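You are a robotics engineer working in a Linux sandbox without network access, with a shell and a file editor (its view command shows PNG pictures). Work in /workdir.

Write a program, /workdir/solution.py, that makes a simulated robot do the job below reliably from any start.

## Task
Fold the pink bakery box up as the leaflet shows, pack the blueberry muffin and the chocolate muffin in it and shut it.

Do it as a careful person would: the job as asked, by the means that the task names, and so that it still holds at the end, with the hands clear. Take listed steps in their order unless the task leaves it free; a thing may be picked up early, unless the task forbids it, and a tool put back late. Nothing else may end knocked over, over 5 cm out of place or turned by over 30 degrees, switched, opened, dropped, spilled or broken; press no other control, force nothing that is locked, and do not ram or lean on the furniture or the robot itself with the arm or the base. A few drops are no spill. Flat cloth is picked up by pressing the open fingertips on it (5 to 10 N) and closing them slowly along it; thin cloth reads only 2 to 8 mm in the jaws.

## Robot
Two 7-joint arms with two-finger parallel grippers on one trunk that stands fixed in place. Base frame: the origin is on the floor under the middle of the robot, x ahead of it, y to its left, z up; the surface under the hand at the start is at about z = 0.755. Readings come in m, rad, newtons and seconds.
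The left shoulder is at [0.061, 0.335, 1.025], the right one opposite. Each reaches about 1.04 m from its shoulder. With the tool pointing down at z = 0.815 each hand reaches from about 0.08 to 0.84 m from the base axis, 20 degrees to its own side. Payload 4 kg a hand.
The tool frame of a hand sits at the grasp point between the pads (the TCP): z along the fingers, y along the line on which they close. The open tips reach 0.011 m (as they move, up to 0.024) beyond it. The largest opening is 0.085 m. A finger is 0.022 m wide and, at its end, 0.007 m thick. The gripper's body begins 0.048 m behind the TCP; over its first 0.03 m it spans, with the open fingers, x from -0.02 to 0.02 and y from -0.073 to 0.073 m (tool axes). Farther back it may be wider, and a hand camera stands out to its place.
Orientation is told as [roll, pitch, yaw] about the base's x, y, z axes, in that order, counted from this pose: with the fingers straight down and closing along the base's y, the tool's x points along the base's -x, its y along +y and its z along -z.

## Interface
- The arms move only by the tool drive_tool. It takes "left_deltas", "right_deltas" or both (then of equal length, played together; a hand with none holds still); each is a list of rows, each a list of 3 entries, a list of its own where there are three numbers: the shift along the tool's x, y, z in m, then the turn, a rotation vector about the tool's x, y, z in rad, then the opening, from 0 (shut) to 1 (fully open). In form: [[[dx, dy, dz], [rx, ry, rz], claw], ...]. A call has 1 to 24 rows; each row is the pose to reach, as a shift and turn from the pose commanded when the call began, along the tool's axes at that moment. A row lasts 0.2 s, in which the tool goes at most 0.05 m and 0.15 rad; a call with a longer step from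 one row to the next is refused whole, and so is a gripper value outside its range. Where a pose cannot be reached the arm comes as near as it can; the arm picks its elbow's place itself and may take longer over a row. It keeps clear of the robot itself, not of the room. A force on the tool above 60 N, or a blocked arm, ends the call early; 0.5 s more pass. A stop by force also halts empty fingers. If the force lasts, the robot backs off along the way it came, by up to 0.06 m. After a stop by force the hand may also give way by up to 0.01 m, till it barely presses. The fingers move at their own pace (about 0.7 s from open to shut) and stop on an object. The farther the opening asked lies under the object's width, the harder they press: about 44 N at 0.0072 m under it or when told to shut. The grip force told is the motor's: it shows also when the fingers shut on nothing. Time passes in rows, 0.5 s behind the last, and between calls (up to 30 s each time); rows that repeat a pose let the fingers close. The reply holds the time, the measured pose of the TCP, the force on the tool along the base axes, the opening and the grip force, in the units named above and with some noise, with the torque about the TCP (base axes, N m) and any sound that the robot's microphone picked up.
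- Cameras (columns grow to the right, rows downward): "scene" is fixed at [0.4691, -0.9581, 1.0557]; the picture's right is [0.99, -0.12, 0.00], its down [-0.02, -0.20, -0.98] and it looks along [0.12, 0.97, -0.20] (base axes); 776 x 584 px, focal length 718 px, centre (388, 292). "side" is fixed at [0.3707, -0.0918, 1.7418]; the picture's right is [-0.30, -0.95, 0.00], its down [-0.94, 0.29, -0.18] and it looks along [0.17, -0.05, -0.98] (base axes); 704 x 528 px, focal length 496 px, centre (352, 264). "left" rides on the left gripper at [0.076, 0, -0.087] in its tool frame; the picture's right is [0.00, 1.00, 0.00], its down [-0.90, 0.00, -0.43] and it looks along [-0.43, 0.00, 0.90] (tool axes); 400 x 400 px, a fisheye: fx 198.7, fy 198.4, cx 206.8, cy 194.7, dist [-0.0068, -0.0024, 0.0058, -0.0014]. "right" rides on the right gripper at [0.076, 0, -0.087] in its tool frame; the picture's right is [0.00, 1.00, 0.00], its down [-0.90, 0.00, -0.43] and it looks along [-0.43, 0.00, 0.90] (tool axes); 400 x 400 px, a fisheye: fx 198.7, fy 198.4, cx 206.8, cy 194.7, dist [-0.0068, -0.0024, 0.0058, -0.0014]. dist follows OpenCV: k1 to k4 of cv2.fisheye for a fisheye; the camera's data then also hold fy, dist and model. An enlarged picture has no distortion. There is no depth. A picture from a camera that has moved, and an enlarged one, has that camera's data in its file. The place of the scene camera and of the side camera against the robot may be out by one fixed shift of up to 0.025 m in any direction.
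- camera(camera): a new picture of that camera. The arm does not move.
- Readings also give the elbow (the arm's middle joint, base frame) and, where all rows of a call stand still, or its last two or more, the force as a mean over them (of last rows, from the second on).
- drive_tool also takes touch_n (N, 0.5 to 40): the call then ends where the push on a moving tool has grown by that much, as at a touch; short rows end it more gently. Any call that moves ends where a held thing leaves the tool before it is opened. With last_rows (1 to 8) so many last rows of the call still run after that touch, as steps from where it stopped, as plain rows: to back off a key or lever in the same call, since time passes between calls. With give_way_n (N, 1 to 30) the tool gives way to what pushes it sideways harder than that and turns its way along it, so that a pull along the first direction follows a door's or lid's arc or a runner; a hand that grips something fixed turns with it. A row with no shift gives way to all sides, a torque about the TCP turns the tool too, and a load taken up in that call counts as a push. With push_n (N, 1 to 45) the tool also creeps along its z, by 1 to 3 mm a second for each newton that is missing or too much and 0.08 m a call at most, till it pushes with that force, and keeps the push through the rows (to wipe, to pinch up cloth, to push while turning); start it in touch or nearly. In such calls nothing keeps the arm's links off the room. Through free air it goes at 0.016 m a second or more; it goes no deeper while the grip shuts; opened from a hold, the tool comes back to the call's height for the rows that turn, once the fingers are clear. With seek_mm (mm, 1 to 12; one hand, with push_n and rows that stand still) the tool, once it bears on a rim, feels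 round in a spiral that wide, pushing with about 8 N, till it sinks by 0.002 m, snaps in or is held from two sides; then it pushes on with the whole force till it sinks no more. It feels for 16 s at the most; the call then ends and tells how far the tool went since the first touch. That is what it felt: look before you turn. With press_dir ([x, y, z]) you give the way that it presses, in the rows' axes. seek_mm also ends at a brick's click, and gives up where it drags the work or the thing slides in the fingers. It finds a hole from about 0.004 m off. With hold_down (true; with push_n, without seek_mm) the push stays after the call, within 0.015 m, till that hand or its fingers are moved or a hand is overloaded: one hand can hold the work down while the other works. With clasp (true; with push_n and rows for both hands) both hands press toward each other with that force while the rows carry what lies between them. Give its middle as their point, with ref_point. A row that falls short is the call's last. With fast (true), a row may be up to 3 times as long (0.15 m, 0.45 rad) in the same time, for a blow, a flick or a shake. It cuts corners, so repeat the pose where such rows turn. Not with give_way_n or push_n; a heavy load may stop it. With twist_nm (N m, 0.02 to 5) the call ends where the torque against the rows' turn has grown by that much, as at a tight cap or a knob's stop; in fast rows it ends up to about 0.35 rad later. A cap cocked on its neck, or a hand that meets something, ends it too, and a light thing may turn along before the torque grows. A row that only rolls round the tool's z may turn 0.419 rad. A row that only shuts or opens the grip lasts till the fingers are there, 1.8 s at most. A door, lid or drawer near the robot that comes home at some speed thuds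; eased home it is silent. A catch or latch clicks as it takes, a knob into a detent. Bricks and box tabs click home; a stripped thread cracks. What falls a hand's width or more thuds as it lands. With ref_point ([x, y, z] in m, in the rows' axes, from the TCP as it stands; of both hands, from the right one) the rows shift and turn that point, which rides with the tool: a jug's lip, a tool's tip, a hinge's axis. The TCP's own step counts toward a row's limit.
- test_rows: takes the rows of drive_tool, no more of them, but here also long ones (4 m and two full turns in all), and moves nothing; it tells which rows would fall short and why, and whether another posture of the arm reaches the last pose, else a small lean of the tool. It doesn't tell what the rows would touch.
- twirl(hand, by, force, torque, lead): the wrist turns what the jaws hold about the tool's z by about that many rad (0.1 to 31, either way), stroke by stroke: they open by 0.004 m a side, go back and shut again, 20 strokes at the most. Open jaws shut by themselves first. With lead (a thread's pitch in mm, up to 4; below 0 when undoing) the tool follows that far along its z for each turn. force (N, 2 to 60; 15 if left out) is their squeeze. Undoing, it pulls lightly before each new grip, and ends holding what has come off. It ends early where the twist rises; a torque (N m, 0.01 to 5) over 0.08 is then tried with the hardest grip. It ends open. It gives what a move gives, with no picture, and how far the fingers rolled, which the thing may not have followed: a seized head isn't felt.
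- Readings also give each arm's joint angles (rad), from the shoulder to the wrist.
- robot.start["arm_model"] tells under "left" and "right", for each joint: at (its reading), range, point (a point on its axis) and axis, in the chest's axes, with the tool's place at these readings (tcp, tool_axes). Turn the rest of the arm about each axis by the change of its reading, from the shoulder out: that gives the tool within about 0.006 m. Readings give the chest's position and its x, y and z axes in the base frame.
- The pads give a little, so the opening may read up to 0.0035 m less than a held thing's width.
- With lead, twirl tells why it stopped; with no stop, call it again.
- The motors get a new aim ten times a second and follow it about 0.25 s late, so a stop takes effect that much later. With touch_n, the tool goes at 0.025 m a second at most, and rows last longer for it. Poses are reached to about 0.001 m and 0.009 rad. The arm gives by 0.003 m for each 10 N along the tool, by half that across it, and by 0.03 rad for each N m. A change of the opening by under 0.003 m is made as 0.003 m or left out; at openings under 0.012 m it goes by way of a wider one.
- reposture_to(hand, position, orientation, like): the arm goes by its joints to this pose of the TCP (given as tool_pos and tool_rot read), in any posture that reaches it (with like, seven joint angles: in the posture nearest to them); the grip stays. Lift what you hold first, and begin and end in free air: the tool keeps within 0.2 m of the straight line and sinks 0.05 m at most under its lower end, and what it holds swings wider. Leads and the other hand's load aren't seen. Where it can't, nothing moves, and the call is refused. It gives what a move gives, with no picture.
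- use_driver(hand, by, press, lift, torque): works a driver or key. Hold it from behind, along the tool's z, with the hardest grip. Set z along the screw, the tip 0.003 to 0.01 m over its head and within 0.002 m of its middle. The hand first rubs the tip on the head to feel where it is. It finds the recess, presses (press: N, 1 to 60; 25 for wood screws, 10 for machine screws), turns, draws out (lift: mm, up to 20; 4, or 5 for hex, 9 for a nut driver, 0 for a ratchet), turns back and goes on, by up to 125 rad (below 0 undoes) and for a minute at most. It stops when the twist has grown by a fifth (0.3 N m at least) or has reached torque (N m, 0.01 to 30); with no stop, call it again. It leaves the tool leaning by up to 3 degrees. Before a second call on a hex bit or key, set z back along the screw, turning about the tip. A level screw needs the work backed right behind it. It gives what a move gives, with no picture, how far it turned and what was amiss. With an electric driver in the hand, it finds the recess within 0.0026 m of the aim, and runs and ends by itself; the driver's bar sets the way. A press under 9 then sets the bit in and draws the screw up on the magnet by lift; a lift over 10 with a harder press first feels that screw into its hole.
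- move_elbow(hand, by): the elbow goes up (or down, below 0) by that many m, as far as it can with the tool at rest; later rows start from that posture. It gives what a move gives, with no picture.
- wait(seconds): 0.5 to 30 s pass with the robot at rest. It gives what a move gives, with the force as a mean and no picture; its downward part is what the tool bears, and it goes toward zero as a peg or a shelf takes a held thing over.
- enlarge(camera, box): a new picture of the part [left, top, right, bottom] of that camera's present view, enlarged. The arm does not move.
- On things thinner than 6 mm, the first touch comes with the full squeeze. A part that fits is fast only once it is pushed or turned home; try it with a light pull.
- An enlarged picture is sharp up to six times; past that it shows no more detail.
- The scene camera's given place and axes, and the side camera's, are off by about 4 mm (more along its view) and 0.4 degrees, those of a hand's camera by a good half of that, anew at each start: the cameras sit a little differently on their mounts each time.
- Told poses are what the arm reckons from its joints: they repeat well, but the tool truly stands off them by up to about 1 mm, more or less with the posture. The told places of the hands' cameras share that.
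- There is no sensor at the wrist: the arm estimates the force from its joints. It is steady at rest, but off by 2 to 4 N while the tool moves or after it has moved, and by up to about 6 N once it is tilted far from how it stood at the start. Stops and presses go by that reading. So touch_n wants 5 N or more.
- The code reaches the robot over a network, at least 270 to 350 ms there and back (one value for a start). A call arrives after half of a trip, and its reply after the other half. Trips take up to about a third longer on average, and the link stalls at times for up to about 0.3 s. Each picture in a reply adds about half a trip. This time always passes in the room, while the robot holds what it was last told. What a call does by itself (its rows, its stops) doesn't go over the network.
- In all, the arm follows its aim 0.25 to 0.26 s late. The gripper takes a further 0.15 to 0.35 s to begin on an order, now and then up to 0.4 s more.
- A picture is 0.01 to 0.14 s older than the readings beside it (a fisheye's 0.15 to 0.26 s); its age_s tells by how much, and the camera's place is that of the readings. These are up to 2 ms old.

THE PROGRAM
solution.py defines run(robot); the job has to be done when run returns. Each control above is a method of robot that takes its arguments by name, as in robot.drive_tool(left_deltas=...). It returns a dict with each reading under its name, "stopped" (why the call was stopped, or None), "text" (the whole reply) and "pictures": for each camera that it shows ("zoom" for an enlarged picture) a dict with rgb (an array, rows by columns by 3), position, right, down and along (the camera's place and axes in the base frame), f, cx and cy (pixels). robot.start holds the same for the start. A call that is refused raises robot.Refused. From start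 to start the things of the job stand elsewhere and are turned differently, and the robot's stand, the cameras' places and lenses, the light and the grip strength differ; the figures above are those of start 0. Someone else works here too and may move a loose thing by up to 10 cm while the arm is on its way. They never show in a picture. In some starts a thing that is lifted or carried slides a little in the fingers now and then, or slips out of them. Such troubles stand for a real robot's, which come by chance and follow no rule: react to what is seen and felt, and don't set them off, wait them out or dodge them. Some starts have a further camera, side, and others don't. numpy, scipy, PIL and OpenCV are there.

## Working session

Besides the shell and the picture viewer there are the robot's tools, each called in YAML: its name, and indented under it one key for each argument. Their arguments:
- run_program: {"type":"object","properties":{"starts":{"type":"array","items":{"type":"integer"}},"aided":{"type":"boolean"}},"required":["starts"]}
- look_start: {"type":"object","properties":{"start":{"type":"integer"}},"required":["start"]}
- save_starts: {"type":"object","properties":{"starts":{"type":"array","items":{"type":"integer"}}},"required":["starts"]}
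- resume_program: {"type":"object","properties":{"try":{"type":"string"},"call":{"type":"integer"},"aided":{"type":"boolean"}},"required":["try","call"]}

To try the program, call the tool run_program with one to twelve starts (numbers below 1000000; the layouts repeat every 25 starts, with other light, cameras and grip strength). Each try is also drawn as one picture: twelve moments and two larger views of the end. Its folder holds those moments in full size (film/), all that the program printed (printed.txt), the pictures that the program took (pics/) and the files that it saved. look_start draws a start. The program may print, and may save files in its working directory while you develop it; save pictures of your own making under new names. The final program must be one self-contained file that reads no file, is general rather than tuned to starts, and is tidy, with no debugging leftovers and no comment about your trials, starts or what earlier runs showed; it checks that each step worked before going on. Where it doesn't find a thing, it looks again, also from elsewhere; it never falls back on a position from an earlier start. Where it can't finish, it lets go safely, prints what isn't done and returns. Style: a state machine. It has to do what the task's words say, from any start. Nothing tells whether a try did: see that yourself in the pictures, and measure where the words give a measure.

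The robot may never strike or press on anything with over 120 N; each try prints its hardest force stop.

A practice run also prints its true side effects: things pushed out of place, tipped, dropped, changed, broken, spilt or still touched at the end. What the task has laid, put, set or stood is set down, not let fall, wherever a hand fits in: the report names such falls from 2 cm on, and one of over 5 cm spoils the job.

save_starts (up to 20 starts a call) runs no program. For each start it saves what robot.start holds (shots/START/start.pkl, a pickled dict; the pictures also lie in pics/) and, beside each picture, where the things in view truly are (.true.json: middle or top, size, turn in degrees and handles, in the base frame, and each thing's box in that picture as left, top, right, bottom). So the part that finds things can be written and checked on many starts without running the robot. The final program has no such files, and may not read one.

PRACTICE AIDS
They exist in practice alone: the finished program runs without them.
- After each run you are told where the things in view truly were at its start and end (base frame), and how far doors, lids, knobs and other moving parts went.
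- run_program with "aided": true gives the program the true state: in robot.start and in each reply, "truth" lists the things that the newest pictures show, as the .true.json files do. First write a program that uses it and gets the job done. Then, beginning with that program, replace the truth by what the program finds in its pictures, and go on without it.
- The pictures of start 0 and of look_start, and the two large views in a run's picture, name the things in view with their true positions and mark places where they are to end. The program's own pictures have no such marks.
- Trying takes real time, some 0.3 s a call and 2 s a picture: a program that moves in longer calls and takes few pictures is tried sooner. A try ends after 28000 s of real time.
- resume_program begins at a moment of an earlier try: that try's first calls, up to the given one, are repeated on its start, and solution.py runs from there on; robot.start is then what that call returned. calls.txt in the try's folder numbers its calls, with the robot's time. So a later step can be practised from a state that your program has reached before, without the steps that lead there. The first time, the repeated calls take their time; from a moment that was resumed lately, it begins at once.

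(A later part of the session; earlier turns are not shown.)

```bash
cd /workdir && cat src/b_eyes.py
```

```text
# ---------------------------------------------------------------- the pictures

CLEAR = 0.35                                # the least score at which a muffin counts as seen
TOP_AND_CUP = {'blueberry muffin': ((5.0, -0.44, 0.8), (5.4, -0.06, 0.13)),       # light, pinkness and warmth
               'chocolate muffin': ((4.1, 0.08, 0.55), (4.3, -0.06, 0.73))}


def sample(image, pixels):
    if not pixels.size:
        return np.zeros(pixels.shape[:-1] + image.shape[2:], image.dtype)
    flat = np.ascontiguousarray(pixels.reshape(-1, pixels.shape[-2], 2), np.float32)
    return cv2.remap(image, flat, None, cv2.INTER_LINEAR).reshape(pixels.shape[:-1] + image.shape[2:])


def unit(vectors):
    return vectors / (np.linalg.norm(vectors, axis=-1, keepdims=True) + 1e-9)


def table_grid(xs, ys, height=0):
    return np.stack(np.broadcast_arrays(xs[:, None], ys[None, :], TABLE + height), -1)


class View:
    """One picture of a hand's camera. Its colour has three channels: light, pinkness and warmth."""

    def __init__(self, picture, pose, mount):
        self.origin, self.mount = 1000 * np.array(picture['position']), mount
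        self.axes = np.array([picture[axis] for axis in ('right', 'down', 'along')])
        self.focal, self.centre = np.array([picture['f'], picture['fy']]), np.array([picture['cx'], picture['cy']])
        self.lens = np.r_[picture['dist'][::-1], 1]
        logs = np.log(cv2.GaussianBlur(picture['rgb'].astype(np.float32), (0, 0), 0.7) + 12)
        self.colour = logs @ np.float32([[0.3, 1, 1], [0.5, -2.5, 0], [0.2, 1.5, -1]])
        weighed = self.colour * np.float32([1, 1.5, 0.7])
        self.slopes = [cv2.Sobel(weighed, cv2.CV_32F, *order, scale=1 / 8) for order in ((1, 0), (0, 1))]
        free = np.zeros(logs.shape[:2], np.uint8)
        cv2.circle(free, (len(free) // 2,) * 2, 205, 1, -1)
        half, tip = pose.gap / 2, tip_length(pose.gap)
        for side in (-1, 1):
            for outline in (((half - 2, tip + 2), (half + 16, tip + 2), (half + 36, tip - 48), (half - 2, tip - 44)),
                            ((half - 2, tip - 40), (half + 36, tip - 44), (75, -80), (0, -80), (0, -44))):
                corners = np.array([(x * (13 if z > tip - 20 else 20), side * y, z)
                                    for y, z in outline for x in (-1, 1)])
                cv2.fillConvexPoly(free, cv2.convexHull(np.int32(self.project(pose.p + corners @ pose.R.T))), 0)
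        self.free = cv2.erode(free, np.ones((5, 5)), borderValue=0).astype(np.float32)

    def eye(self):
        return self.origin + self.mount[:3] @ self.axes

    def project(self, points):
        rays = (points - self.eye()) @ self.axes.T
        rays = rays + np.cross(rays, np.radians(self.mount[3:]))
        radius = np.hypot(rays[..., 0], rays[..., 1]) + 1e-9
        angle = np.arctan2(radius, rays[..., 2])
        scale = angle * np.polyval(self.lens, np.minimum(angle, 1.3) ** 2) / radius
        return self.centre + self.focal * rays[..., :2] * scale[..., None]

    def at(self, points):
        """The colour at these points of the room, and whether each is in free view."""
        pixels = self.project(points)
        return sample(self.colour, pixels), sample(self.free, pixels) > 0.99

    def contrast(self, pixels, normals):
        """How sharply the colour changes across these pixels."""
        across = sum(sample(slope, pixels) * normals[..., i:i + 1] for i, slope in enumerate(self.slopes))
        return np.linalg.norm(across, axis=-1)


def best_peak(steps, profile, merit, reach):
    """For each profile the place of its likeliest peak near 0, and that peak's merit."""
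    before, after = np.roll(profile, 1, 1), np.roll(profile, -1, 1)
    merit = merit * (profile >= before) * (profile > after) * (np.abs(steps) <= reach + 0.5)
    pick = np.arange(len(profile)), np.argmax(merit * np.exp(-0.5 * (steps / reach) ** 2), 1)
    shift = 0.25 * (after - before)[pick] / ((2 * profile - before - after)[pick] + 1e-6)
    return steps[pick[1]] + np.clip(shift, -0.3, 0.3), merit[pick]


def rim_points():
    """Points along the flat blank's edges, their outward normals, their panels and the panels creased on there."""
    found = []
    for index, (name, panel) in enumerate(PANELS.items()):
        outline = np.array(panel.outline, float)
        for a, b in zip(outline, np.roll(outline, -1, 0)):
            count, normal = max(1, round(np.linalg.norm(b - a) / 5)), unit(np.array([b[1] - a[1], a[0] - b[0]]))
            for point in a + (b - a) * (np.arange(count)[:, None] + 0.5) / count:
                beyond = [other for other, each in PANELS.items() if other != name
                          and cv2.pointPolygonTest(np.float32(each.outline), tuple(point + 0.4 * normal), False) > 0]
                if panel.parent not in beyond:
                    found.append((*point, 0, *normal, 0, index, list(PANELS).index(beyond[0]) if beyond else 0))
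    found = np.array(found)
    return found[:, :3], found[:, 3:6], found[:, 6].astype(int), found[:, 7].astype(int)


def panel_map():
    """Which panel lies at each half millimetre of the flat blank, counted from 1."""
    image = np.zeros((1024, 1024), np.uint8)
    for index, panel in enumerate(PANELS.values()):
        cv2.fillPoly(image, [np.int32(np.round(2 * np.array(panel.outline) + 512))], index + 1)
    return image


RIM, RIM_NORMAL, RIM_PANEL, RIM_CHILD = rim_points()
PANEL_MAP = panel_map()


def stacked_frames(box):
    frames = box.frames()
    return tuple(np.array([frames[name][i] for name in PANELS]) for i in (0, 1))


def card_ahead(frames, eye, points):
    """For each point, how far along the ray from the eye the first card lies (inf where there is none)."""
    R, shift = frames
    start, rays = np.einsum('pi,pij->pj', eye - shift, R), unit(points - eye) @ R
    distance = -start[:, 2:] / np.where(np.abs(rays[..., 2]) < 1e-6, 1e-6, rays[..., 2])
    cell = np.clip(2 * (start[:, None, :2] + distance[..., None] * rays[..., :2]) + 512.5, 0, 1023).astype(int)
    hit = (PANEL_MAP[cell[..., 1], cell[..., 0]] == np.arange(1, len(R) + 1)[:, None]) & (distance > 0)
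    return np.where(hit, distance, np.inf).min(0)


class Edges:
    """The edges of a box that a view should show."""

    def __init__(self, box, view):
        self.view = view
        frames, eye = stacked_frames(box), view.eye()
        R, shift = frames[0][RIM_PANEL], frames[1][RIM_PANEL]
        points = np.einsum('nij,nj->ni', R, RIM) + shift
        rays, along = unit(points - eye), np.einsum('nij,nj->ni', R, np.cross(W, RIM_NORMAL))
        facing = -np.sum(rays * R[..., 2], 1)
        aside = np.cross(rays, along) * np.sign(facing)[:, None]
        distance, bend = np.linalg.norm(points - eye, axis=1), np.abs(list(box.folds.values()))[RIM_CHILD]
        pixels = view.project(points)
        shown = ((RIM_CHILD == 0) | (bend > 40)) & (sample(view.free, pixels) > 0.99)
        shown &= (card_ahead(frames, eye, points) > distance - 3) & (np.linalg.norm(aside, axis=1) > 0.25)
        shown &= (pixels > 3).all(1) & (pixels < len(view.free) - 4).all(1)
        self.index = np.flatnonzero(shown)
        points, aside, distance, self.pixels = points[shown], unit(aside[shown]), distance[shown], pixels[shown]
        self.flat = RIM[shown] + HALF * np.outer(np.sign(facing[shown]), W)
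        tangent = view.project(points + along[shown]) - self.pixels
        self.normals = unit(tangent[:, ::-1] * (1, -1))
        self.normals *= np.sign(np.sum(self.normals * (view.project(points + aside) - self.pixels), 1))[:, None]
        within, behind = (card_ahead(frames, eye, points + aside * distance[:, None] * way) for way in (-0.012, 0.012))
        self.outline = np.isfinite(within).astype(int) - np.isfinite(behind)
        self.seam = (RIM_CHILD[shown] == 0) & (np.abs(behind - distance) < 5)
        self.cut = ((RIM_CHILD == 0) & (np.einsum('ni,nij,nj->n', rays, R, RIM_NORMAL) < -0.4))[shown] & ~self.seam
        self.thickness = np.sum((self.place(frames) - self.pixels) * self.normals, 1)

    def place(self, frames):
        R, shift = (each[RIM_PANEL[self.index]] for each in frames)
        return self.view.project(np.einsum('nij,nj->ni', R, self.flat) + shift)

    def measure(self, frames, reach):
        """How far along its normal each edge is seen from where it should be, and how clearly.

        An edge of the outline is pinker on its inner side, and a cut edge that faces the camera is a white line.
        """
        view, steps = self.view, np.arange(-reach - 3, reach + 3.1, 0.5)
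        line = self.place(frames)[:, None] + steps[:, None] * self.normals[:, None]
        free, colour = sample(view.free, line), sample(view.colour, line)
        contrast = view.contrast(line, self.normals[:, None])
        before, after = np.roll(colour, 4, 1), np.roll(colour, -4, 1)
        outline = self.outline[:, None]
        favour = np.where(outline, np.clip(outline * (before - after)[..., 1] / 0.1, 0, 1), 0.5 * ~self.seam[:, None])
        error, clear = best_peak(steps, contrast, np.tanh(contrast / 0.12) * favour * free, reach)
        whiter = np.maximum(colour - np.maximum(before, after), 0)[..., 0]
        middle, white = best_peak(steps, colour[..., 0], np.tanh(whiter / 0.2) * free, reach)
        use = self.cut & (white > 0.5)
        return np.where(use, middle + self.thickness, error), np.where(use, white, clear)


def refine(boxes, views, loose=(), reaches=(6, 4, 3, 2, 2), mounts=None):
    """Moves each box until its edges lie on those of its views; loose creases may turn, and so may camera mounts."""
    size = 3 + len(loose)
    first = np.concatenate([[box.x, box.y, box.yaw] + [box.folds[name] for name in loose] for box in boxes]
                           + [np.zeros(6) for _ in mounts or ()])
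    spread = np.array(([30, 30, 15] + [8] * len(loose)) * len(boxes)
                      + [2.5, 2.5, 3.5, 0.25, 0.25, 0.25] * len(mounts or ()))

    def unpack(values):
        for i, hand in enumerate(mounts or ()):
            mounts[hand][:] = values[size * len(boxes) + 6 * i:][:6]
        return [Box(*part[:3], {**box.folds, **dict(zip(loose, part[3:]))})
                for box, part in zip(boxes, values[:size * len(boxes)].reshape(-1, size))]
    values = first.copy()
    for reach in reaches:
        edges = [[Edges(box, view) for view in group] for box, group in zip(unpack(values), views)]

        def across(values):
            frames = [stacked_frames(box) for box in unpack(values)]
            return np.concatenate([np.sum(each.place(frame) * each.normals, 1)
                                   for frame, group in zip(frames, edges) for each in group])
        error, clear = np.hstack([each.measure(stacked_frames(box), reach)
                                  for box, group in zip(unpack(values), edges) for each in group])
        here = across(values)
        slope = np.column_stack([(across(values + nudge) - here) / 0.05 for nudge in 0.05 * np.eye(len(values))])
        step = np.zeros(len(values))
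        for scale in np.geomspace(reach, max(0.5, reach / 4), 5):
            weight = clear ** 2 / (1 + ((error - slope @ step) / scale) ** 2) ** 2
            step = np.linalg.solve(slope.T * weight @ slope + np.diag(spread ** -2.0),
                                   slope.T * weight @ error + (first - values) / spread ** 2)
        values = values + step
    return unpack(values)


def support(box, views):
    """For each of the box's expected edge points, how clearly the views show it, and whether it is on the outline."""
    found = []
    for view in views:
        edges = Edges(box, view)
        error, clear = edges.measure(stacked_frames(box), 2)
        found.append(np.array([clear * np.exp(-0.5 * (error / 1.5) ** 2), edges.outline != 0])[:, ~edges.seam])
    return np.hstack(found)


def evidence(box, views):
    clear, outline = support(box, views)
    return np.sum(clear - np.where(outline, 0.3, 0.15))


def agreement(box, views):
    """The share of the box's expected outline that the views show."""
    clear, outline = support(box, views)
    return np.sum(outline * (clear > 0.2)) / max(outline.sum(), 60)


def locked(box):
    """The angles that rolled side walls hold fast."""
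    folds = {}
    for hand in filter(box.rolled, NAME):
        parts = ' outer', ' top', ' inner', ' front ear', ' back ear'
        folds.update({NAME[hand] + part: 89.4 for part in parts}, front=89.6)
    return folds


def settle(box, views, creases):
    """Fits a box that is roughly in place, and tries each of these creases at all angles."""
    def fit(box, reaches):
        standing = ['back', 'lid', 'front'] if box.folds['back'] > 40 else []
        loose = [name for name in PANELS if name in creases + standing and name not in locked(box)]
        return refine([box.folded(locked(box))], [views], loose, reaches)[0]
    expected = box.folds
    box = fit(box, (8, 6, 4))
    for name in creases:
        def merit(angle):
            return evidence(box.folded({name: angle}), views) + 3 * np.exp(-0.5 * ((angle - expected[name]) / 8) ** 2)
        box = box.folded({name: max([box.folds[name], *np.arange(-12.0, 112, 3)], key=merit)})
    return fit(box, (4, 3, 2, 2))


def relocate(box, views):
    """Searches the surroundings for a box of this shape."""
    R, shift = stacked_frames(box)
    rows, columns = np.nonzero(PANEL_MAP[::24, ::24])
    panel, flat = PANEL_MAP[24 * rows, 24 * columns] - 1, np.c_[12 * columns - 256, 12 * rows - 256, 0 * rows]
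    points = np.einsum('nij,nj->ni', R[panel], flat) + shift[panel] - box.c
    places = box.c + table_grid(*[np.arange(-132, 133, 6.0)] * 2, -TABLE).reshape(-1, 3)
    best = (-np.inf,)
    for yaw in range(-40, 41, 5):
        score = 0
        for view in views:
            colour, free = view.at(places[:, None] + points @ rot(W, yaw).T)
            score = score + np.where(free, np.clip(colour[..., 1], 0, 0.33), 0.2).mean(1)
        best = max(best, (score.max(), *places[score.argmax(), :2], box.yaw + yaw))
    return Box(*best[1:], box.folds)


def find_blank(views):
    """Searches the whole table for the flat blank."""
    xs, ys = np.arange(100, 1100, 5.0), np.arange(-700, 500, 5.0)
    colours, free = map(np.array, zip(*(view.at(table_grid(xs, ys)) for view in views)))
    pink = np.sum(np.clip(colours[..., 1], -0.1, 0.4) * free, 0) / np.maximum(free.sum(0), 1)
    pink = np.float32(np.where(free.any(0), pink, 0.12))
    best = (-np.inf,)
    for yaw in range(-180, 180, 3):
        offsets = table_grid(np.arange(-54, 55) * 5.0, np.arange(-54, 55) * 5.0) @ rot(W, yaw)
        inside = np.float32(sample(PANEL_MAP, 2 * offsets[..., :2] + 512) > 0)
        shape = inside - cv2.blur(inside, (7, 7))
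        _, score, _, (column, row) = cv2.minMaxLoc(cv2.filter2D(pink, -1, shape))
        best = max(best, (score, xs[row], ys[column], yaw))
    return Box(*best[1:])


def find_table_edge(views, box):
    """The table's near edge, as the x where it crosses y = 0 and its slope dx/dy."""
    xs, ys = np.arange(box.x - 330, box.x), np.arange(-500, 200, 10.0)
    grid = table_grid(xs, ys)
    covered = cv2.dilate(sample(PANEL_MAP, 2 * box.local(grid)[..., :2] + 512), np.ones((15, 3))) > 0
    steps = 0
    for view in views:
        colour, free = view.at(grid)
        red = (0.6 * colour[..., 2] + 0.4 * colour[..., 1]).astype(np.float32)
        wide = cv2.filter2D(red, -1, np.float32([-1] * 14 + [0] + [1] * 14)[:, None] / 14)
        narrow = cv2.filter2D(red, -1, np.float32([-1] * 3 + [0] + [1] * 3)[:, None] / 3)
        usable = cv2.erode(np.uint8(free & ~covered), np.ones((29, 1)), borderValue=0)
        steps = steps + usable * np.sqrt(np.clip(wide, 0, 0.3) * np.clip(narrow, 0, 0.3))
    scores = []
    for slope in np.arange(-0.15, 0.15, 0.004):
        rows = np.arange(len(xs))[:, None] + slope * ys
        sums = sample(np.float32(steps), np.stack(np.broadcast_arrays(np.arange(len(ys)), rows), -1)).mean(1)
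        scores.append((sums.max(), xs[sums.argmax()], slope))
    score, x, slope = max(scores)
    return (x, slope) if score > 0.025 else None


class Plan:
    """A view redrawn from above, a pixel to the mm, level with the rim of a muffin that rests at this height."""

    def __init__(self, view, middle, span, height):
        steps = np.arange(-span - 40, span + 41.0)
        self.grid = table_grid(middle[0] + steps, middle[1] + steps, height + CAP)
        self.colour, self.free = view.at(self.grid)
        light, pink, self.warm = np.moveaxis(cv2.medianBlur(self.colour, 5), -1, 0)
        self.yellow = cv2.morphologyEx(np.clip((-0.15 - pink) / 0.25, 0, 1), cv2.MORPH_CLOSE, np.ones((9, 9)))
        self.brown = np.exp(-((pink - 0.09) / 0.25) ** 2 - ((self.warm - 0.55) / 0.35) ** 2)
        self.brown *= np.clip((5.1 - light) / 0.4, 0, 1)
        weighed = cv2.GaussianBlur(self.colour * np.float32([1, 2.5, 2]), (0, 0), 1.2)
        dx, dy = (cv2.Sobel(weighed, cv2.CV_32F, *order, scale=1 / 8) for order in ((0, 1), (1, 0)))
        self.across = [np.tanh(np.linalg.norm(dx * float(cos(a)) + dy * float(sin(a)), axis=-1) / 0.1) * self.free
                       for a in range(0, 180, 6)]

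    def mean(self, image, part):
        return cv2.filter2D(np.float32(image * self.free), -1, np.float32(part / part.sum()))

    def sharpness(self, outline):
        """For each place, how clearly an edge runs along this closed outline around it."""
        dx, dy = (np.roll(outline, 2, 0) - np.roll(outline, -2, 0)).T
        normals = np.int32(np.round(np.degrees(np.arctan2(dx, -dy)) / 6)) % 30
        return sum(np.roll(self.across[normal], -point, (0, 1))
                   for point, normal in zip(np.int32(np.round(outline)), normals)) / len(outline)

    def peak(self, score):
        """The best score, and the spot under the muffin's rim that has it."""
        score = cv2.GaussianBlur(np.float32(score), (0, 0), 1)[40:-40, 40:-40]
        return score.max(), self.grid[40:-40, 40:-40].reshape(-1, 3)[score.argmax()] - CAP * W


def find_muffin(view, name, middle, span, height):
    """Looks within this span of a place for a muffin that stands at this height; tells how clear it is and its foot.

    Its top is a disc with a sharp rim: dull brown, or yellow with dark berries.
    """
    plan = Plan(view, middle, span, height)
    radius = np.hypot(*np.mgrid[-40:41, -40:41])
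    disc, ring = radius < 24, (radius > 31) & (radius < 38)
    if name.startswith('blueberry'):
        soft = cv2.GaussianBlur(plan.colour[..., 0], (0, 0), 1.5)
        xx, xy, yy = (cv2.Sobel(soft, cv2.CV_32F, *order, scale=1 / 4) for order in ((2, 0), (1, 1), (0, 2)))
        berries = np.clip(((xx + yy) / 2 - np.hypot((xx - yy) / 2, xy) - 0.005) / 0.005, 0, 1)
        berries *= plan.yellow * (plan.warm > 0.3)
        studded = cv2.dilate(plan.mean(berries, disc) - 2 * plan.mean(berries, radius > 27), np.ones((9, 9)))
        alike = (plan.mean(plan.yellow, disc) - 0.2 * plan.mean(plan.yellow, ring)) * np.clip(studded / 0.04, 0, 1)
    else:
        alike = plan.mean(plan.brown, disc) - 0.5 * plan.mean(plan.brown, ring)
    return plan.peak(alike * plan.sharpness(np.array(arc(0, 0, 27, 0, 354, 60))))


def toppled_shape(sight, heading):
    """What a plan drawn along this line of sight shows of a muffin on its side, top to the heading: top and cup."""
    R = rot(W, heading) @ rot(V, TOPPLED)
    parts = (1, ((27, 0), (21, 8), (10, 13))), (2, ((24, -1), (19, -CAP)))
    image = np.zeros((81, 81), np.uint8)
    for label, rings in parts[::1 if sight @ R[:, 2] > 0 else -1]:
        points = np.array([(x, y, z) for radius, z in rings for x, y in arc(0, 0, radius, 0, 345, 24)]) @ R.T
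        points -= np.outer(points[:, 2] / sight[2], sight)
        cv2.fillConvexPoly(image, cv2.convexHull(np.int32(np.round(points[:, 1::-1] + 40))), label)
    return image == 1, image == 2


def find_toppled(view, name, middle, span, height):
    """Like find_muffin for one that lies on its side; also tells the heading to which its top points."""
    plan, found = Plan(view, middle, span, height), []
    tones = [np.exp(-np.sum(((plan.colour - colour) / (0.9, 0.25, 0.35)) ** 2, -1)) for colour in TOP_AND_CUP[name]]
    for heading in range(0, 360, 8):
        top, cup = toppled_shape(np.r_[middle[:2], TABLE + height + CAP] - view.eye(), heading)
        around = np.subtract(*(cv2.dilate(np.uint8(top | cup), np.ones((size, size))) for size in (15, 5)))
        score = 1
        for part, other, tone in ((top, cup, tones[0]), (cup, top, tones[1])):
            outline = max(cv2.findContours(np.uint8(part), cv2.RETR_EXTERNAL, cv2.CHAIN_APPROX_NONE)[0], key=len)
            alike = plan.mean(tone, part) - K[0] * plan.mean(tone, around) - K[1] * plan.mean(tone, other)
            score = score * np.maximum(alike, 0) * plan.sharpness(outline[::3, 0, ::-1] - 40) ** K[2]
        found.append((*plan.peak(np.sqrt(score)), heading))
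    return max(found, key=lambda option: option[0])


def cross_check(views, name, middle, span):
    """The foot of a muffin that two views show at one place, on the board or on the table; else None."""
    options = []
    for height in (BOARD_TOP, 0):
        (first, a), (second, b) = (find_muffin(view, name, middle, span, height) for view in views)
        options.append((np.linalg.norm(a - b), min(first, second), b))
    apart, score, foot = min(options, key=lambda option: option[0])
    return foot if apart < 8 and score > CLEAR else None


class Eyes:
    """Follows the box with the hands' cameras, and learns from the flat blank how these sit on their mounts."""

    def __init__(self, arms):
        self.arms, self.mounts = arms, {hand: np.zeros(6) for hand in NAME}
        self.blanks, self.groups, self.views = [], [], []

    def view(self, hand):
        picture = self.arms.call('camera', camera=NAME[hand])['pictures'][NAME[hand]]
        return View(picture, self.arms.measured(hand), self.mounts[hand])

    def find_blank(self):
        """The flat blank, and the table's edge in front of it."""
        views = [self.view(hand) for hand in NAME]
        box, = refine([find_blank(views)], [views])
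        edge = find_table_edge(views, box)
        if agreement(box, views) < 0.5 or edge is None:
            raise Trouble("the blank or the table's edge is not in sight")
        self.blanks, self.groups = [box], [views]
        return box, edge

    def track(self, box, expected):
        """Finds the box again after a move that should have set these creases; None where it is not in sight."""
        views = self.views = [self.view(hand) for hand in NAME]
        creases = [name for name in PANELS if name in expected and 'top' not in name]
        guesses = [box.folded(expected), box][:2 if expected else 1]

        def likeliest(boxes):
            return max(boxes, key=lambda each: evidence(each, views) + 5 * (each is boxes[0]))
        found = likeliest([settle(guess, views, creases) for guess in guesses])
        if agreement(found, views) < 0.6:
            found = likeliest([found] + [settle(relocate(guess, views), views, creases) for guess in guesses])
        if agreement(found, views) < 0.5:
            return None
        return found if any(found.folds.values()) else self.calibrate(found, views, box)

    def calibrate(self, blank, views, before):
        if before is self.blanks[-1] and np.linalg.norm(blank.c - before.c) < 8 and abs(blank.yaw - before.yaw) < 2:
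            self.groups[-1] += views
        else:
            self.blanks.append(blank)
            self.groups.append(views)
        self.blanks = refine(self.blanks, self.groups, (), (4, 3, 2, 2), self.mounts)
        return self.blanks[-1]

    def lid_flush(self, box):
        """Whether the last views show the dark slit on the lid's far side, which a lid that stands proud hides."""
        for hand, view in zip(NAME, self.views):
            across = table_grid(-hand * np.arange(56, 78, 0.5), np.arange(-34, -10, 3.0), WALL - TABLE)
            light = view.at(box.point(across))[0][..., 0].mean(1)
            banks = np.minimum(np.maximum.accumulate(light), np.maximum.accumulate(light[::-1])[::-1])
            if np.max(banks - light) > 0.2:
                return True
        return False
```

```bash
cd /workdir && cat src/c_moves.py
```

```text
# ---------------------------------------------------------------- the folds

PARK = (175, -25, 125), attitude(45)
SCOOP = attitude(15, 25, 90)
LID_CREASE = np.array([0, 44.5, 62.7])
ELBOWS_OUT = {LEFT: [-0.35, 1.05, -1.28, 1.95, 0.9, 0.4, 0.35], RIGHT: [-1.35, 1.08, -1.22, 1.7, 0.25, 1.15, 1.7]}
GENTLE = 47                                 # the opening that holds a muffin with about 3 N, which leaves no dent
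FRONT_GRIP = np.array([25, -44.5, 42]), attitude(35)
SIDE_GRIP = np.array([73.4, -18, 48]), attitude(0, 22, 270)


def under_front_edge(edge):
    """The fingertip that carries the front wall's free edge on its side."""
    tip = edge - 11 * SCOOP[:, 0] + 16 * SCOOP[:, 2]
    return (35, tip[1], tip[2]), SCOOP, 0, 14


def rolling(outer, inner, lean, depth):
    """One finger on the inner wall and one behind the outer wall, which stand at these angles."""
    R, foot = attitude(lean, 8, 270), np.array([WIDTH, -4, HALF])
    spread, behind = -R[:, 1], outward(outer - 90)
    point = foot + WALL * outward(outer) + 4.9 * outward(outer + inner / 2) + depth * outward(outer + inner)
    normal = outward(outer + inner - 90)
    first = point + normal * (HALF - (FINGER * (0, 1, 1) @ R.T @ normal).min())
    gap = 57 if inner < 90 else min(70, (HALF + (foot - first) @ behind) / (spread @ behind))
    return first + spread * gap / 2, R, gap, 15


def straddling(crease, out, angle, R):
    """The near finger on a flap of the upright lid, folded by this angle, and the far one behind the lid."""
    point = crease + 34 * (out * cos(angle) - V * sin(angle))
    first = clear_of(point, V * cos(angle) + out * sin(angle), R, [-np.sign(R[1, 1])])
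    gap = np.interp(angle, (90, 120), (70, 35)) if angle < 120 else crease[1] + HALF - first[1]
    return first + V * gap / 2, R, gap, 14


def pinching(lid, tuck, gap=40):
    """The near finger on the tuck and the far one on the lid, their ridge between the two."""
    ridge, lean = LID_CREASE + LID * backward(90 + lid), min(12, lid / 4)
    depth = (gap * cos(lid - lean) - HALF * (1 - cos(tuck))) / sin(tuck)
    near = ridge + depth * backward(90 + lid + tuck) + HALF * backward(lid + tuck)
    return near + backward(lean) * gap / 2 + 3.4 * W, attitude(18, lean), gap, 7


def pressing(lid, lean, gap):
    """The far finger on the middle of the lid and the near one clear of it."""
    far = LID_CREASE + 47 * backward(90 + lid) + HALF * backward(lid)
    return far - backward(lean) * gap / 2 + 3.4 * W, attitude(18, lean), gap, 5


class Hands:
    """The two hands' moves on the box. Each fold begins and ends with both hands parked beside the box."""

    def __init__(self, arms):
        self.arms, self.box, self.taken_from = arms, None, None

    def go(self, ways, check=None, **options):
        poses = {hand: [self.box.pose(hand, *pose) for pose in way] for hand, way in ways.items()}
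        self.arms.go(poses, check, **options)

    def park(self):
        """Parks both hands, with the elbows out so that the wrists can turn freely."""
        self.go({hand: [PARK] for hand in NAME})
        for hand, joints in ELBOWS_OUT.items():
            now = self.arms.read(hand, 'joint angles')
            if abs(now[2] - joints[2]) > 0.2 or now[5] < 0:
                self.arms.reposture(hand, self.box.pose(hand, *PARK), joints)

    def stay(self, seconds):
        self.arms.call('wait', seconds=seconds)

    def retreat(self):
        """Puts back a muffin that is still held, lets go of the card and draws both hands out."""
        arms = self.arms
        if self.taken_from is not None:
            held = arms.aim[LEFT]
            if held.p[2] > self.over(self.taken_from, 24, held.gap).p[2] and self.holding():
                arms.go({LEFT: [held._replace(p=np.r_[held.p[:2], TABLE + 110]),
                                self.over(self.taken_from, 90, held.gap),
                                self.over(self.taken_from, 18, held.gap, 15)]})
            arms.grip(LEFT, 60)
        self.taken_from = None
        for hand in NAME:
            if arms.aim[hand].gap == 0 and arms.measured(hand).gap > 1:
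                arms.grip(hand, 22)
        arms.go({hand: pose._replace(p=pose.p - pose.R[:, 2] * np.clip(TABLE + 150 - pose.p[2], 0, 90), step=15)
                 for hand, pose in arms.aim.items()})
        if self.box:
            self.park()

    def pull_free(self, end, shift):
        """Holds the board down at this end and drags the blank out from under it by this shift."""
        start, goal, R = self.box, Box(self.box.x + shift[0], self.box.y + shift[1], self.box.yaw), attitude(8)

        def on_board(w, step=45):
            return end.pose(LEFT, (0, 0, w), attitude(), 70, step)

        def on_floor(box, w, step=45):
            return box.pose(RIGHT, (40, 5, w), R, 50, step)
        self.arms.go({LEFT: [on_board(110), on_board(20, 25), on_board(10, 5)],
                      RIGHT: [on_floor(start, 110), on_floor(start, 10, 25), on_floor(start, -1, 5),
                              on_floor(goal, -1, 8), on_floor(goal, 10, 5)]})
        self.arms.go({LEFT: [on_board(20, 5), on_board(130)], RIGHT: [on_floor(goal, 20), on_floor(goal, 130)]})
        self.box = goal
        self.stand_back()

    def stand_back(self):
        """Takes both hands high up on either side of the box."""
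        spot = Box(self.box.x - 30, self.box.y, -90)
        self.arms.go({hand: spot.pose(hand, (230, 0, 200), attitude(35)) for hand in NAME})

    def slide(self, goal):
        """Cages the flat blank at two opposite inside corners and slides it to the goal."""
        start, diagonal = self.box, 1 if self.box.yaw > goal.yaw - 3 else -1

        def corners(box, spare, w, step):
            return [box.pose(hand, (123.7 + spare, -hand * diagonal * (51.5 + spare), w), attitude(), 0, step)
                    for hand in NAME]
        a, b = np.array([start.x, start.y, start.yaw]), np.array([goal.x, goal.y, goal.yaw + 5 * diagonal])
        path = [Box(*a + (b - a) * (f, min(1, 1.5 * f), f)) for f in np.linspace(0, 1, 7)[1:]] + [goal]
        way = [corners(start, 9, 80, 45), corners(start, 9, 8, 30), corners(start, 9, -1.5, 5)]
        way += [corners(start, 2, -1.5, 5)] + [corners(box, 2, -1.5, 9) for box in path]
        way += [corners(goal, 1, -1.5, 3), corners(goal, 6, 3, 5), corners(goal, 6, 80, 45)]
        self.arms.go(dict(zip(NAME, map(list, zip(*way)))))
        self.box = goal
        self.park()

    def lift_lid(self):
        """Breaks the back crease by tilting the floor up from the table's edge, so that the lid rises."""
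        R = attitude(25)
        press = clear_of(np.array([30, 68, HALF]), W, R)

        def tilt(floor, front):
            crease = DEPTH * V + 2 * DEPTH * backward(180 - floor)
            return under_front_edge(crease + WALL * backward(180 - floor - front))
        self.go({RIGHT: [(press + 25 * W, R), (press + 5 * W, R, 0, 15), (press - 7 * W, R, 0, 6)],
                 LEFT: [((35, -140, 60), SCOOP)]})
        self.go({LEFT: [((35, -135, -18), SCOOP)] + [tilt(*angles) for angles in (
            (0, -5), (0, 5), (0, 15), (2, 25), (6, 33), (14, 38), (25, 40), (36, 42), (48, 44))]})
        self.stay(3)
        self.go({LEFT: [tilt(30, 35), tilt(15, 25), ((35, -140, 60), SCOOP), ((90, -130, 120), SCOOP)]})
        self.go({RIGHT: [(press + 10 * W, R, 0, 6), ((120, 55, 120), R)]})
        self.park()

    def fold_back(self):
        """Gets under the raised lid, stands the back wall up and folds it far over, so that it stays up."""
        hold = attitude(25, 50, 270)
        press = clear_of(np.array([45, -22, HALF]), W, hold)

        def behind_lid(back, lid, along, off, u, camera):
            tip = DEPTH * V + WALL * backward(back) + along * backward(back + lid) + off * backward(back + lid - 90)
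            return tip + u * U, attitude(45, 0, camera), 0, 15

        def on_wall(back, lean=45):
            R = attitude(lean, 0, 90)
            return clear_of((40, DEPTH, HALF) + 50 * backward(back), backward(back - 90), R), R, 0, 12
        under, nearer = attitude(45, 0, 0), attitude(42, 12, 0)
        self.go({LEFT: [(press + (10, -20, 80), hold), (press + 10 * W, hold, 0, 25), (press - 10 * W, hold, 0, 6)],
                 RIGHT: [((175, 110, 120), under), ((145, 205, 80), nearer)]})
        self.go({RIGHT: [((110, 205, 40), nearer), ((95, 205, 14), attitude(45, 6, 0)), ((50, 202, 14), under, 0, 15)]
                 + [behind_lid(*pose) for pose in (
                     (22, 5, 102, 24, 48, 10), (35, 12, 102, 24, 48, 30), (48, 20, 102, 20, 48, 55),
                     (60, 28, 102, 14, 48, 80), (72, 35, 102, 12, 48, 90), (80, 28, 50, 13, 44, 90),
                     (86, 20, 15, 13, 40, 90))]
                 + [on_wall(90), on_wall(105), on_wall(120), on_wall(135, 42), on_wall(150, 38)]})
        self.stay(5)
        self.go({RIGHT: [on_wall(a) for a in (130, 110, 90, 75)] + [((175, 100, 100), attitude(45, 0, 90))]})
        self.go({LEFT: [(press + 5 * W, hold, 0, 6), (press + (10, -20, 80), hold)],
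                 RIGHT: [((180, 100, 110), attitude(45, 0, 90))]})
        self.park()

    def fold_front(self):
        """Takes the front wall up from the table's edge and folds it far over, so that it stays up."""
        hold = attitude(50, 0, 90)
        press = clear_of(np.array([58, 27, HALF]), W, hold)

        def on_wall(a):
            if a < 105:
                return under_front_edge(-DEPTH * V + WALL * backward(180 - a))
            return clear_of((35, -DEPTH, HALF) + 47 * backward(180 - a), backward(270 - a), SCOOP), SCOOP, 0, 14
        self.go({RIGHT: [((170, -5, 100), hold), (press + (20, -8, 20), hold), (press + 5 * W, hold, 0, 15),
                         (press - 10.5 * W, hold, 0, 6)],
                 LEFT: [((35, -140, 60), SCOOP)]})
        self.go({LEFT: [((35, -135, -18), SCOOP)] + [on_wall(a) for a in (*range(-5, 150, 10), 156)]})
        self.stay(6)
        self.go({LEFT: [on_wall(a) for a in (135, 115, 95, 75)] + [((55, -100, 105), SCOOP)]})
        self.go({RIGHT: [(press + 5 * W, hold, 0, 6), (press + (80, -25, 100), hold)]})
        self.park()

    def fold_ears(self, hand, ends):
        """Folds the ears at these ends (1 back, -1 front) far in, while the other hand holds the floor down."""
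        R, hold = attitude(55, 0, 90), attitude(12, 0, 270)
        press = clear_of(np.array([0, -14, HALF]), W, hold)

        def on_ear(end, a):
            point = np.array([73.5 + 28 * cos(a), end * (DEPTH - 28 * sin(a)), 12])
            return clear_of(point, np.array([sin(a), end * cos(a), 0]), R), R, 0, 12
        self.go({-hand: [(press + (20, 0, 100), hold), (press + 12 * W, hold, 0, 25), (press - 10 * W, hold, 0, 6)],
                 hand: [((155, -20, 100), R), ((150, 0, 28), R)]})
        for end in ends:
            self.go({hand: [((150, 80 * end, 20), R), ((102, 80 * end, 12), R)]
                     + [on_ear(end, a) for a in (*range(-15, 156, 15), 159)]})
            self.stay(6)
            self.go({hand: [on_ear(end, a) for a in (135, 115, 95, 75)] + [((150, 10 * end, 24), R)]})
        self.go({-hand: [(press + 10 * W, hold, 0, 6), (press + (20, 0, 100), hold)],
                 hand: [((155, 0, 30), R), ((155, -20, 100), R)]})
        self.park()

    def hold_front(self, holder, meanwhile):
        """One hand takes the box by its front wall, while the other goes to this pose."""
        grip, R = FRONT_GRIP
        closing = [(grip, R, gap) for gap in (30, 15, 0, 0, 0)]
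        self.go({holder: [(grip + (25, -3, 45), R, 50), (grip, R, 50, 20)] + closing, -holder: [meanwhile]})
        if not 0.3 < self.arms.measured(holder).gap < 4:
            raise Trouble('the front wall is not between the fingers')

    def free_front(self, holder):
        grip, R = FRONT_GRIP
        self.arms.grip(holder, 40)
        self.go({holder: [(grip + (30, 0, 50), R, 40, 25)]})

    def lean_back(self):
        """Leans the back wall out before the side walls can lock it, which leaves room for a hand in the box."""
        R = attitude(25, 0, 270)

        def on_wall(a):
            return clear_of((35, DEPTH, HALF) + 52 * backward(a), backward(a + 90), R), R, 0, 8
        self.hold_front(LEFT, ((55, 5, 100), R))
        self.go({RIGHT: [((38, 15, 55), R, 0, 25)] + [on_wall(a) for a in (85, 70, 55, 55, 55, 55, 75)]
                 + [((45, 20, 70), R), ((70, 0, 115), R)]})
        self.free_front(LEFT)
        self.park()

    def fold_side(self, hand):
        """Tilts the box to get under a side wall, stands that up and rolls its inner wall over the ears."""
        R, holder, (grip, hold) = attitude(45), -hand, FRONT_GRIP
        tilt, pivot = rot(V, 12), WIDTH * U

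        def on_wall(a):
            return clear_of((WIDTH, -8, 0) + 50 * outward(a), outward(a - 90), R), R, 0, 12
        self.hold_front(holder, ((228, -8, 60), R))
        self.go({holder: [(grip + 4 * W, hold, 0, 3)]})
        self.go({holder: [(pivot + tilt @ (grip + 8 * W - pivot), tilt @ hold, 0, 10)], hand: [((225, -8, 16), R)]})
        self.go({hand: [((178, -8, 16), R, 0, 20)]})
        self.go({holder: [(grip, hold, 0, 5)]})
        if self.arms.read(holder, 'contact_force')[2] > 12:
            raise Trouble('the front wall has slipped in the fingers')
        self.go({hand: [on_wall(a) for a in (45, 60, 75, 91)]})
        self.stay(4)
        way = [rolling(*pose) for pose in (
            (50, 0, 45, 35), (62, 30, 45, 38), (72, 50, 45, 40), (82, 70, 42, 42), (90, 90, 36, 42),
            (90, 110, 28, 42), (90, 125, 16, 44), (90, 138, 5, 46), (90, 146, -3, 46))]
        low = way[-1][0][2]
        for gap, lean, rise in ((26, -2, 0.5), (21, -1, 1), (16, 0, 1.5), (11, 0, 2), (6, 0, 2.5), (0, 0, 2.5)):
            way += [((76.6 - max(gap, 6) / 2, -4, low + rise), attitude(lean, 8, 270), gap, 15)] * 2
        self.go({hand: [on_wall(70), on_wall(50), ((190, -4, 70), attitude(45, 4, 225), 50)] + way + way[-2:]})
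        self.arms.grip(hand, 20)
        self.seat(hand)

    def seat(self, hand):
        """Wipes the inner wall's tab into its slot, presses on the wall's top till it clicks home, and lets go."""
        astride, R = attitude(0, 8, 270), attitude(8, 5, 270)
        wipe = [(tip, astride, 20, step) for tip, step in (
            ((73.4, -2, 15), 15), ((83.5, -2, 15), 4), ((83.5, -2, 6), 3), ((73.4, -2, 6), 5), ((73.4, -8, 76), 20))]
        self.go({hand: wipe + [((71.5, -6, 76), R, 0)] * 3 + [((71.5, -6, 68), R, 0, 8)]})
        for w in (60, 58.8, 57.6):
            self.go({hand: [((71.5, -6, w), R, 0, 3)] * 2})
            if self.arms.clicked:
                break
        self.go({hand: [((71.5, -6, 70), R, 0, 5), ((82, -10, 110), R), ((150, -20, 125), attitude(25, 4, 250))]})
        self.free_front(-hand)
        self.park()

    def latch(self, hand):
        """Seats a side wall that is rolled but has not clicked."""
        astride = attitude(0, 8, 270)
        self.hold_front(-hand, ((150, -20, 125), attitude(25, 4, 250), 28))
        self.go({hand: [((75, -12, 100), astride, 28), ((73.4, -8, 76), astride, 28),
                        ((73.4, -6, 45), astride, 28, 15)]})
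        self.seat(hand)

    def hold_side(self):
        """The left hand takes the box by its left wall."""
        grip, R = SIDE_GRIP
        self.go({LEFT: [(grip + (2, -24, 57), R, 30), (grip + (0, -12, 30), R, 30), (grip, R, 30, 15), (grip, R, 15)]})
        if not 4 < self.arms.grip(LEFT, 0) < 10:
            raise Trouble('the side wall is not between the fingers')

    def free_side(self):
        grip, R = SIDE_GRIP
        self.arms.grip(LEFT, 25)
        self.go({LEFT: [(grip + (0, -24, 57), R, 25)]})

    def over(self, muffin, height, gap, step=45):
        """The left hand's pose with its fingertips this far above the muffin's foot, leaning toward its shoulder."""
        spot = Box(*muffin[:2], np.degrees(np.arctan2(muffin[1] - 335, muffin[0] - 60)))
        return spot.pose(LEFT, (0, 0, muffin[2] - TABLE + height), attitude(12), gap, step)

    def hover(self, spot, height):
        self.arms.go({LEFT: self.over(spot, height, 75)})

    def peer(self, u):
        """Takes the left hand's camera over the open box."""
        self.go({LEFT: [((u, 0, 125), attitude(12), 75)]})

    def holding(self):
        """Whether the left hand feels a muffin between its fingers."""
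        for _ in range(2):
            self.stay(0.7)
            if self.arms.read(LEFT, 'grasp_force') > 0.5:
                return True
        return False

    def check_hold(self):
        if not self.holding():
            raise Trouble('the muffin is not between the fingers')

    def carry(self, start, R, goal, turning):
        """Takes a muffin by its rim with the left hand in this attitude, and sets it down at the goal, turned so."""
        arms, turned = self.arms, turning @ R

        def at(spot, R, gap, above=0, behind=0, step=45):
            return Pose(spot + (CAP + above) * W + (8 - behind - tip_length(gap)) * R[:, 2], R, gap, step)
        self.taken_from = start
        arms.go({LEFT: [at(start, R, 72, 110, 50), at(start, R, 72, 0, 50)]})
        arms.go({LEFT: at(start, R, 72, step=5)}, touch_n=12)
        arms.go({LEFT: [at(start, R, 58)] + [at(start, R, GENTLE)] * 6})
        self.check_hold()
        above = max(start[2], goal[2]) + 16
        arms.go({LEFT: [at(start, R, GENTLE, above - start[2], step=10), at(goal, turned, GENTLE, 16, step=25),
                        at(goal, turned, GENTLE, 1, step=5)]}, self.check_hold)
        self.taken_from = None
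        arms.go({LEFT: [at(goal, turned, 72)] * 4 + [at(goal, turned, 72, 0, 50, 15), at(goal, turned, 72, 110, 50)]})

    def stand_up(self, muffin, heading, spot):
        """Lays a toppled muffin on a free spot with its top to the left, and tips it upright from that side."""
        away_from_lid = rot(U + V, -8) @ attitude(camera=(heading + 70) % 180 - 70)
        self.carry(muffin, away_from_lid, spot, rot(W, 90 - heading))
        self.carry(spot, attitude(0, -55, 270), spot, rot(U, TOPPLED))

    def pack(self, muffin, place):
        """Takes the muffin gently by its rim, carries it low and sets it down in the box at this u."""
        arms, R, check = self.arms, attitude(12), self.check_hold
        self.taken_from = muffin
        arms.go({LEFT: [self.over(muffin, 60, 75), self.over(muffin, 18, 75, 25), self.over(muffin, 18, 58)]})
        arms.go({LEFT: [self.over(muffin, 18, GENTLE)] * 6})
        check()
        arms.go({LEFT: self.over(muffin, 34, GENTLE, 10)}, check)
        check()
        self.go({LEFT: [((165, 0, 46), R, GENTLE, 25), ((135, 0, 96), R, GENTLE, 20), ((-place, 8, 96), R, GENTLE, 20),
                        ((-place, 13, 70), R, GENTLE, 15), ((-place, 14, 20), R, GENTLE, 10)]}, check)
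        self.taken_from = None
        self.go({LEFT: [((-place, 15, 20), R, 56)] * 4 + [((-place, 15, 60), R, 56, 10), ((-place, 0, 125), R, 56)]})
        self.park()

    def fold_tuck(self):
        """Creases the tuck only a little: its spring against the front wall is what keeps the lid shut."""
        R, crease = attitude(32), np.array([5, 47.5, 147.2])
        way = [straddling(crease, W, a, R) for a in (0, 15, 30, 45, 60, 75, 90, 105, 112)]
        approach = [((150, -25, 170), attitude(45), 70), ((150, 110, 200), attitude(45), 70),
                    ((30, 110, 200), R, 70), ((5, 110, 182), R, 70)]
        self.go({LEFT: approach + way + way[-1:] * 3})
        self.stay(2)
        self.go({LEFT: way[7:2:-1] + [(way[3][0] + (25, 0, 35), R, 70), ((150, 60, 200), attitude(45), 70)]})

    def fold_wing(self, hand):
        R, crease = attitude(75), np.array([67.6, 47.5, 110])
        way = [straddling(crease, U, a, R) for a in (*range(0, 151, 15), 163)]
        approach = [((155, 40, 160), R, 70), ((150, 115, 120), R, 70), ((100, 115, 110), R, 70)]
        self.go({hand: approach + way + way[-1:] * 3})
        self.stay(5)
        self.go({hand: way[10:5:-1] + [((155, 45, 120), R, 70)]})

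    def fold_far_flaps(self, place):
        """With the box drawn to this place, the right hand clamps the lid; the left folds the tuck and its own wing."""
        folds = self.box.folds

        def clamp(u, back, lid, gap, step=45):
            tip = (u, DEPTH, HALF) + WALL * backward(back) + 21 * backward(back + lid)
            return tip, attitude(85, back + lid - 90), gap, step
        back, lid = folds['back'], folds['lid']
        self.hold_side()
        self.box = place.folded(folds)
        self.go({LEFT: [(*SIDE_GRIP, 0, 6)]})
        self.go({RIGHT: [clamp(170, back, lid, 60), clamp(130, back, lid, 60), clamp(56, back, lid, 60, 20)]
                 + [clamp(56, back, lid, gap) for gap in (40, 20, 0, 0, 0)]})
        if not 0.3 < self.arms.measured(RIGHT).gap < 4:
            raise Trouble('the lid is not between the fingers')
        self.go({RIGHT: [clamp(56, (back + 86) / 2, lid / 2, 0, 5), clamp(56, 86, 4, 0, 5)]})
        self.free_side()
        if folds['tuck'] < 45:
            self.fold_tuck()
        else:
            self.go({LEFT: [PARK]})
        if folds['left wing'] < 85:
            self.fold_wing(LEFT)
        self.arms.grip(RIGHT, 50)
        self.go({RIGHT: [clamp(160, 86, 4, 50)]})
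        self.park()

    def fold_near_wing(self):
        self.hold_side()
        self.fold_wing(RIGHT)
        self.free_side()
        self.park()

    def backing(self, end, spare, step=45):
        """The right hand's finger beside the back wall (end 1) or the front wall (end -1)."""
        R = attitude(55, 12 if end < 0 else -8, 90)
        return clear_of(np.array([50, end * (DEPTH + spare), 42]), end * V, R), R, 0, step

    def beside(self, end):
        tip, R, _, _ = self.backing(end, 14)
        return tip + (65, 0, 20), R

    def shut(self):
        """Holds the tuck against the wings, steers it in behind the front wall and presses the lid home."""
        lid, tuck = np.clip(self.box.folds['lid'] - 3, 0, 44), max(54, self.box.folds['tuck'] - 6)
        tip, R, gap, _ = pinching(lid, tuck)
        self.go({RIGHT: [self.beside(1), self.backing(1, 14, 25), self.backing(1, -1, 6)],
                 LEFT: [((130, -5, 215), attitude(30), gap), ((*tip[:2], 215), attitude(24), gap),
                        (tip + 10 * W, R, gap, 20)]})
        lowering = (10, 110), (20, 111), (30, 113), (40, 117), (46, 120)
        entering = (51, 120), (56, 120), (60, 116), (65, 111), (70, 106), (75, 102)
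        self.go({LEFT: [pinching(lid, a) for a in np.linspace(tuck, 108, 6)]
                 + [pinching(*pose) for pose in lowering if pose[0] > lid]})
        self.go({LEFT: [pinching(*pose) for pose in entering]}, touch_n=12)
        self.go({RIGHT: [self.backing(1, 8, 6), self.beside(1), self.beside(-1), self.backing(-1, 14, 25),
                         self.backing(-1, 0, 6)]})
        self.go({LEFT: [pressing(75, 9, 46), pressing(76, 5, 54), pressing(78, 2, 64)]
                 + [pressing(a, 2, 70) for a in (80, 84, 88, 92, 96)]})
        self.square_up()

    def press_home(self):
        """Presses a lid that is nearly shut and squares the front wall."""
        tip, R, gap, _ = pressing(80, 2, 70)
        self.go({LEFT: [(tip + (30, 0, 50), R, gap), (tip, R, gap, 20), pressing(96, 2, 70)],
                 RIGHT: [self.beside(-1), self.backing(-1, 16, 25)]})
        self.square_up()

    def square_up(self):
        self.go({RIGHT: [self.backing(-1, -3, 4)]})
        self.stay(3)
        tip, R, gap, _ = pressing(80, 2, 70)
        self.go({LEFT: [(tip, R, gap, 6), (tip + (30, 0, 60), R, gap)],
                 RIGHT: [self.backing(-1, 10, 6), self.beside(-1)]})
        self.park()
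```

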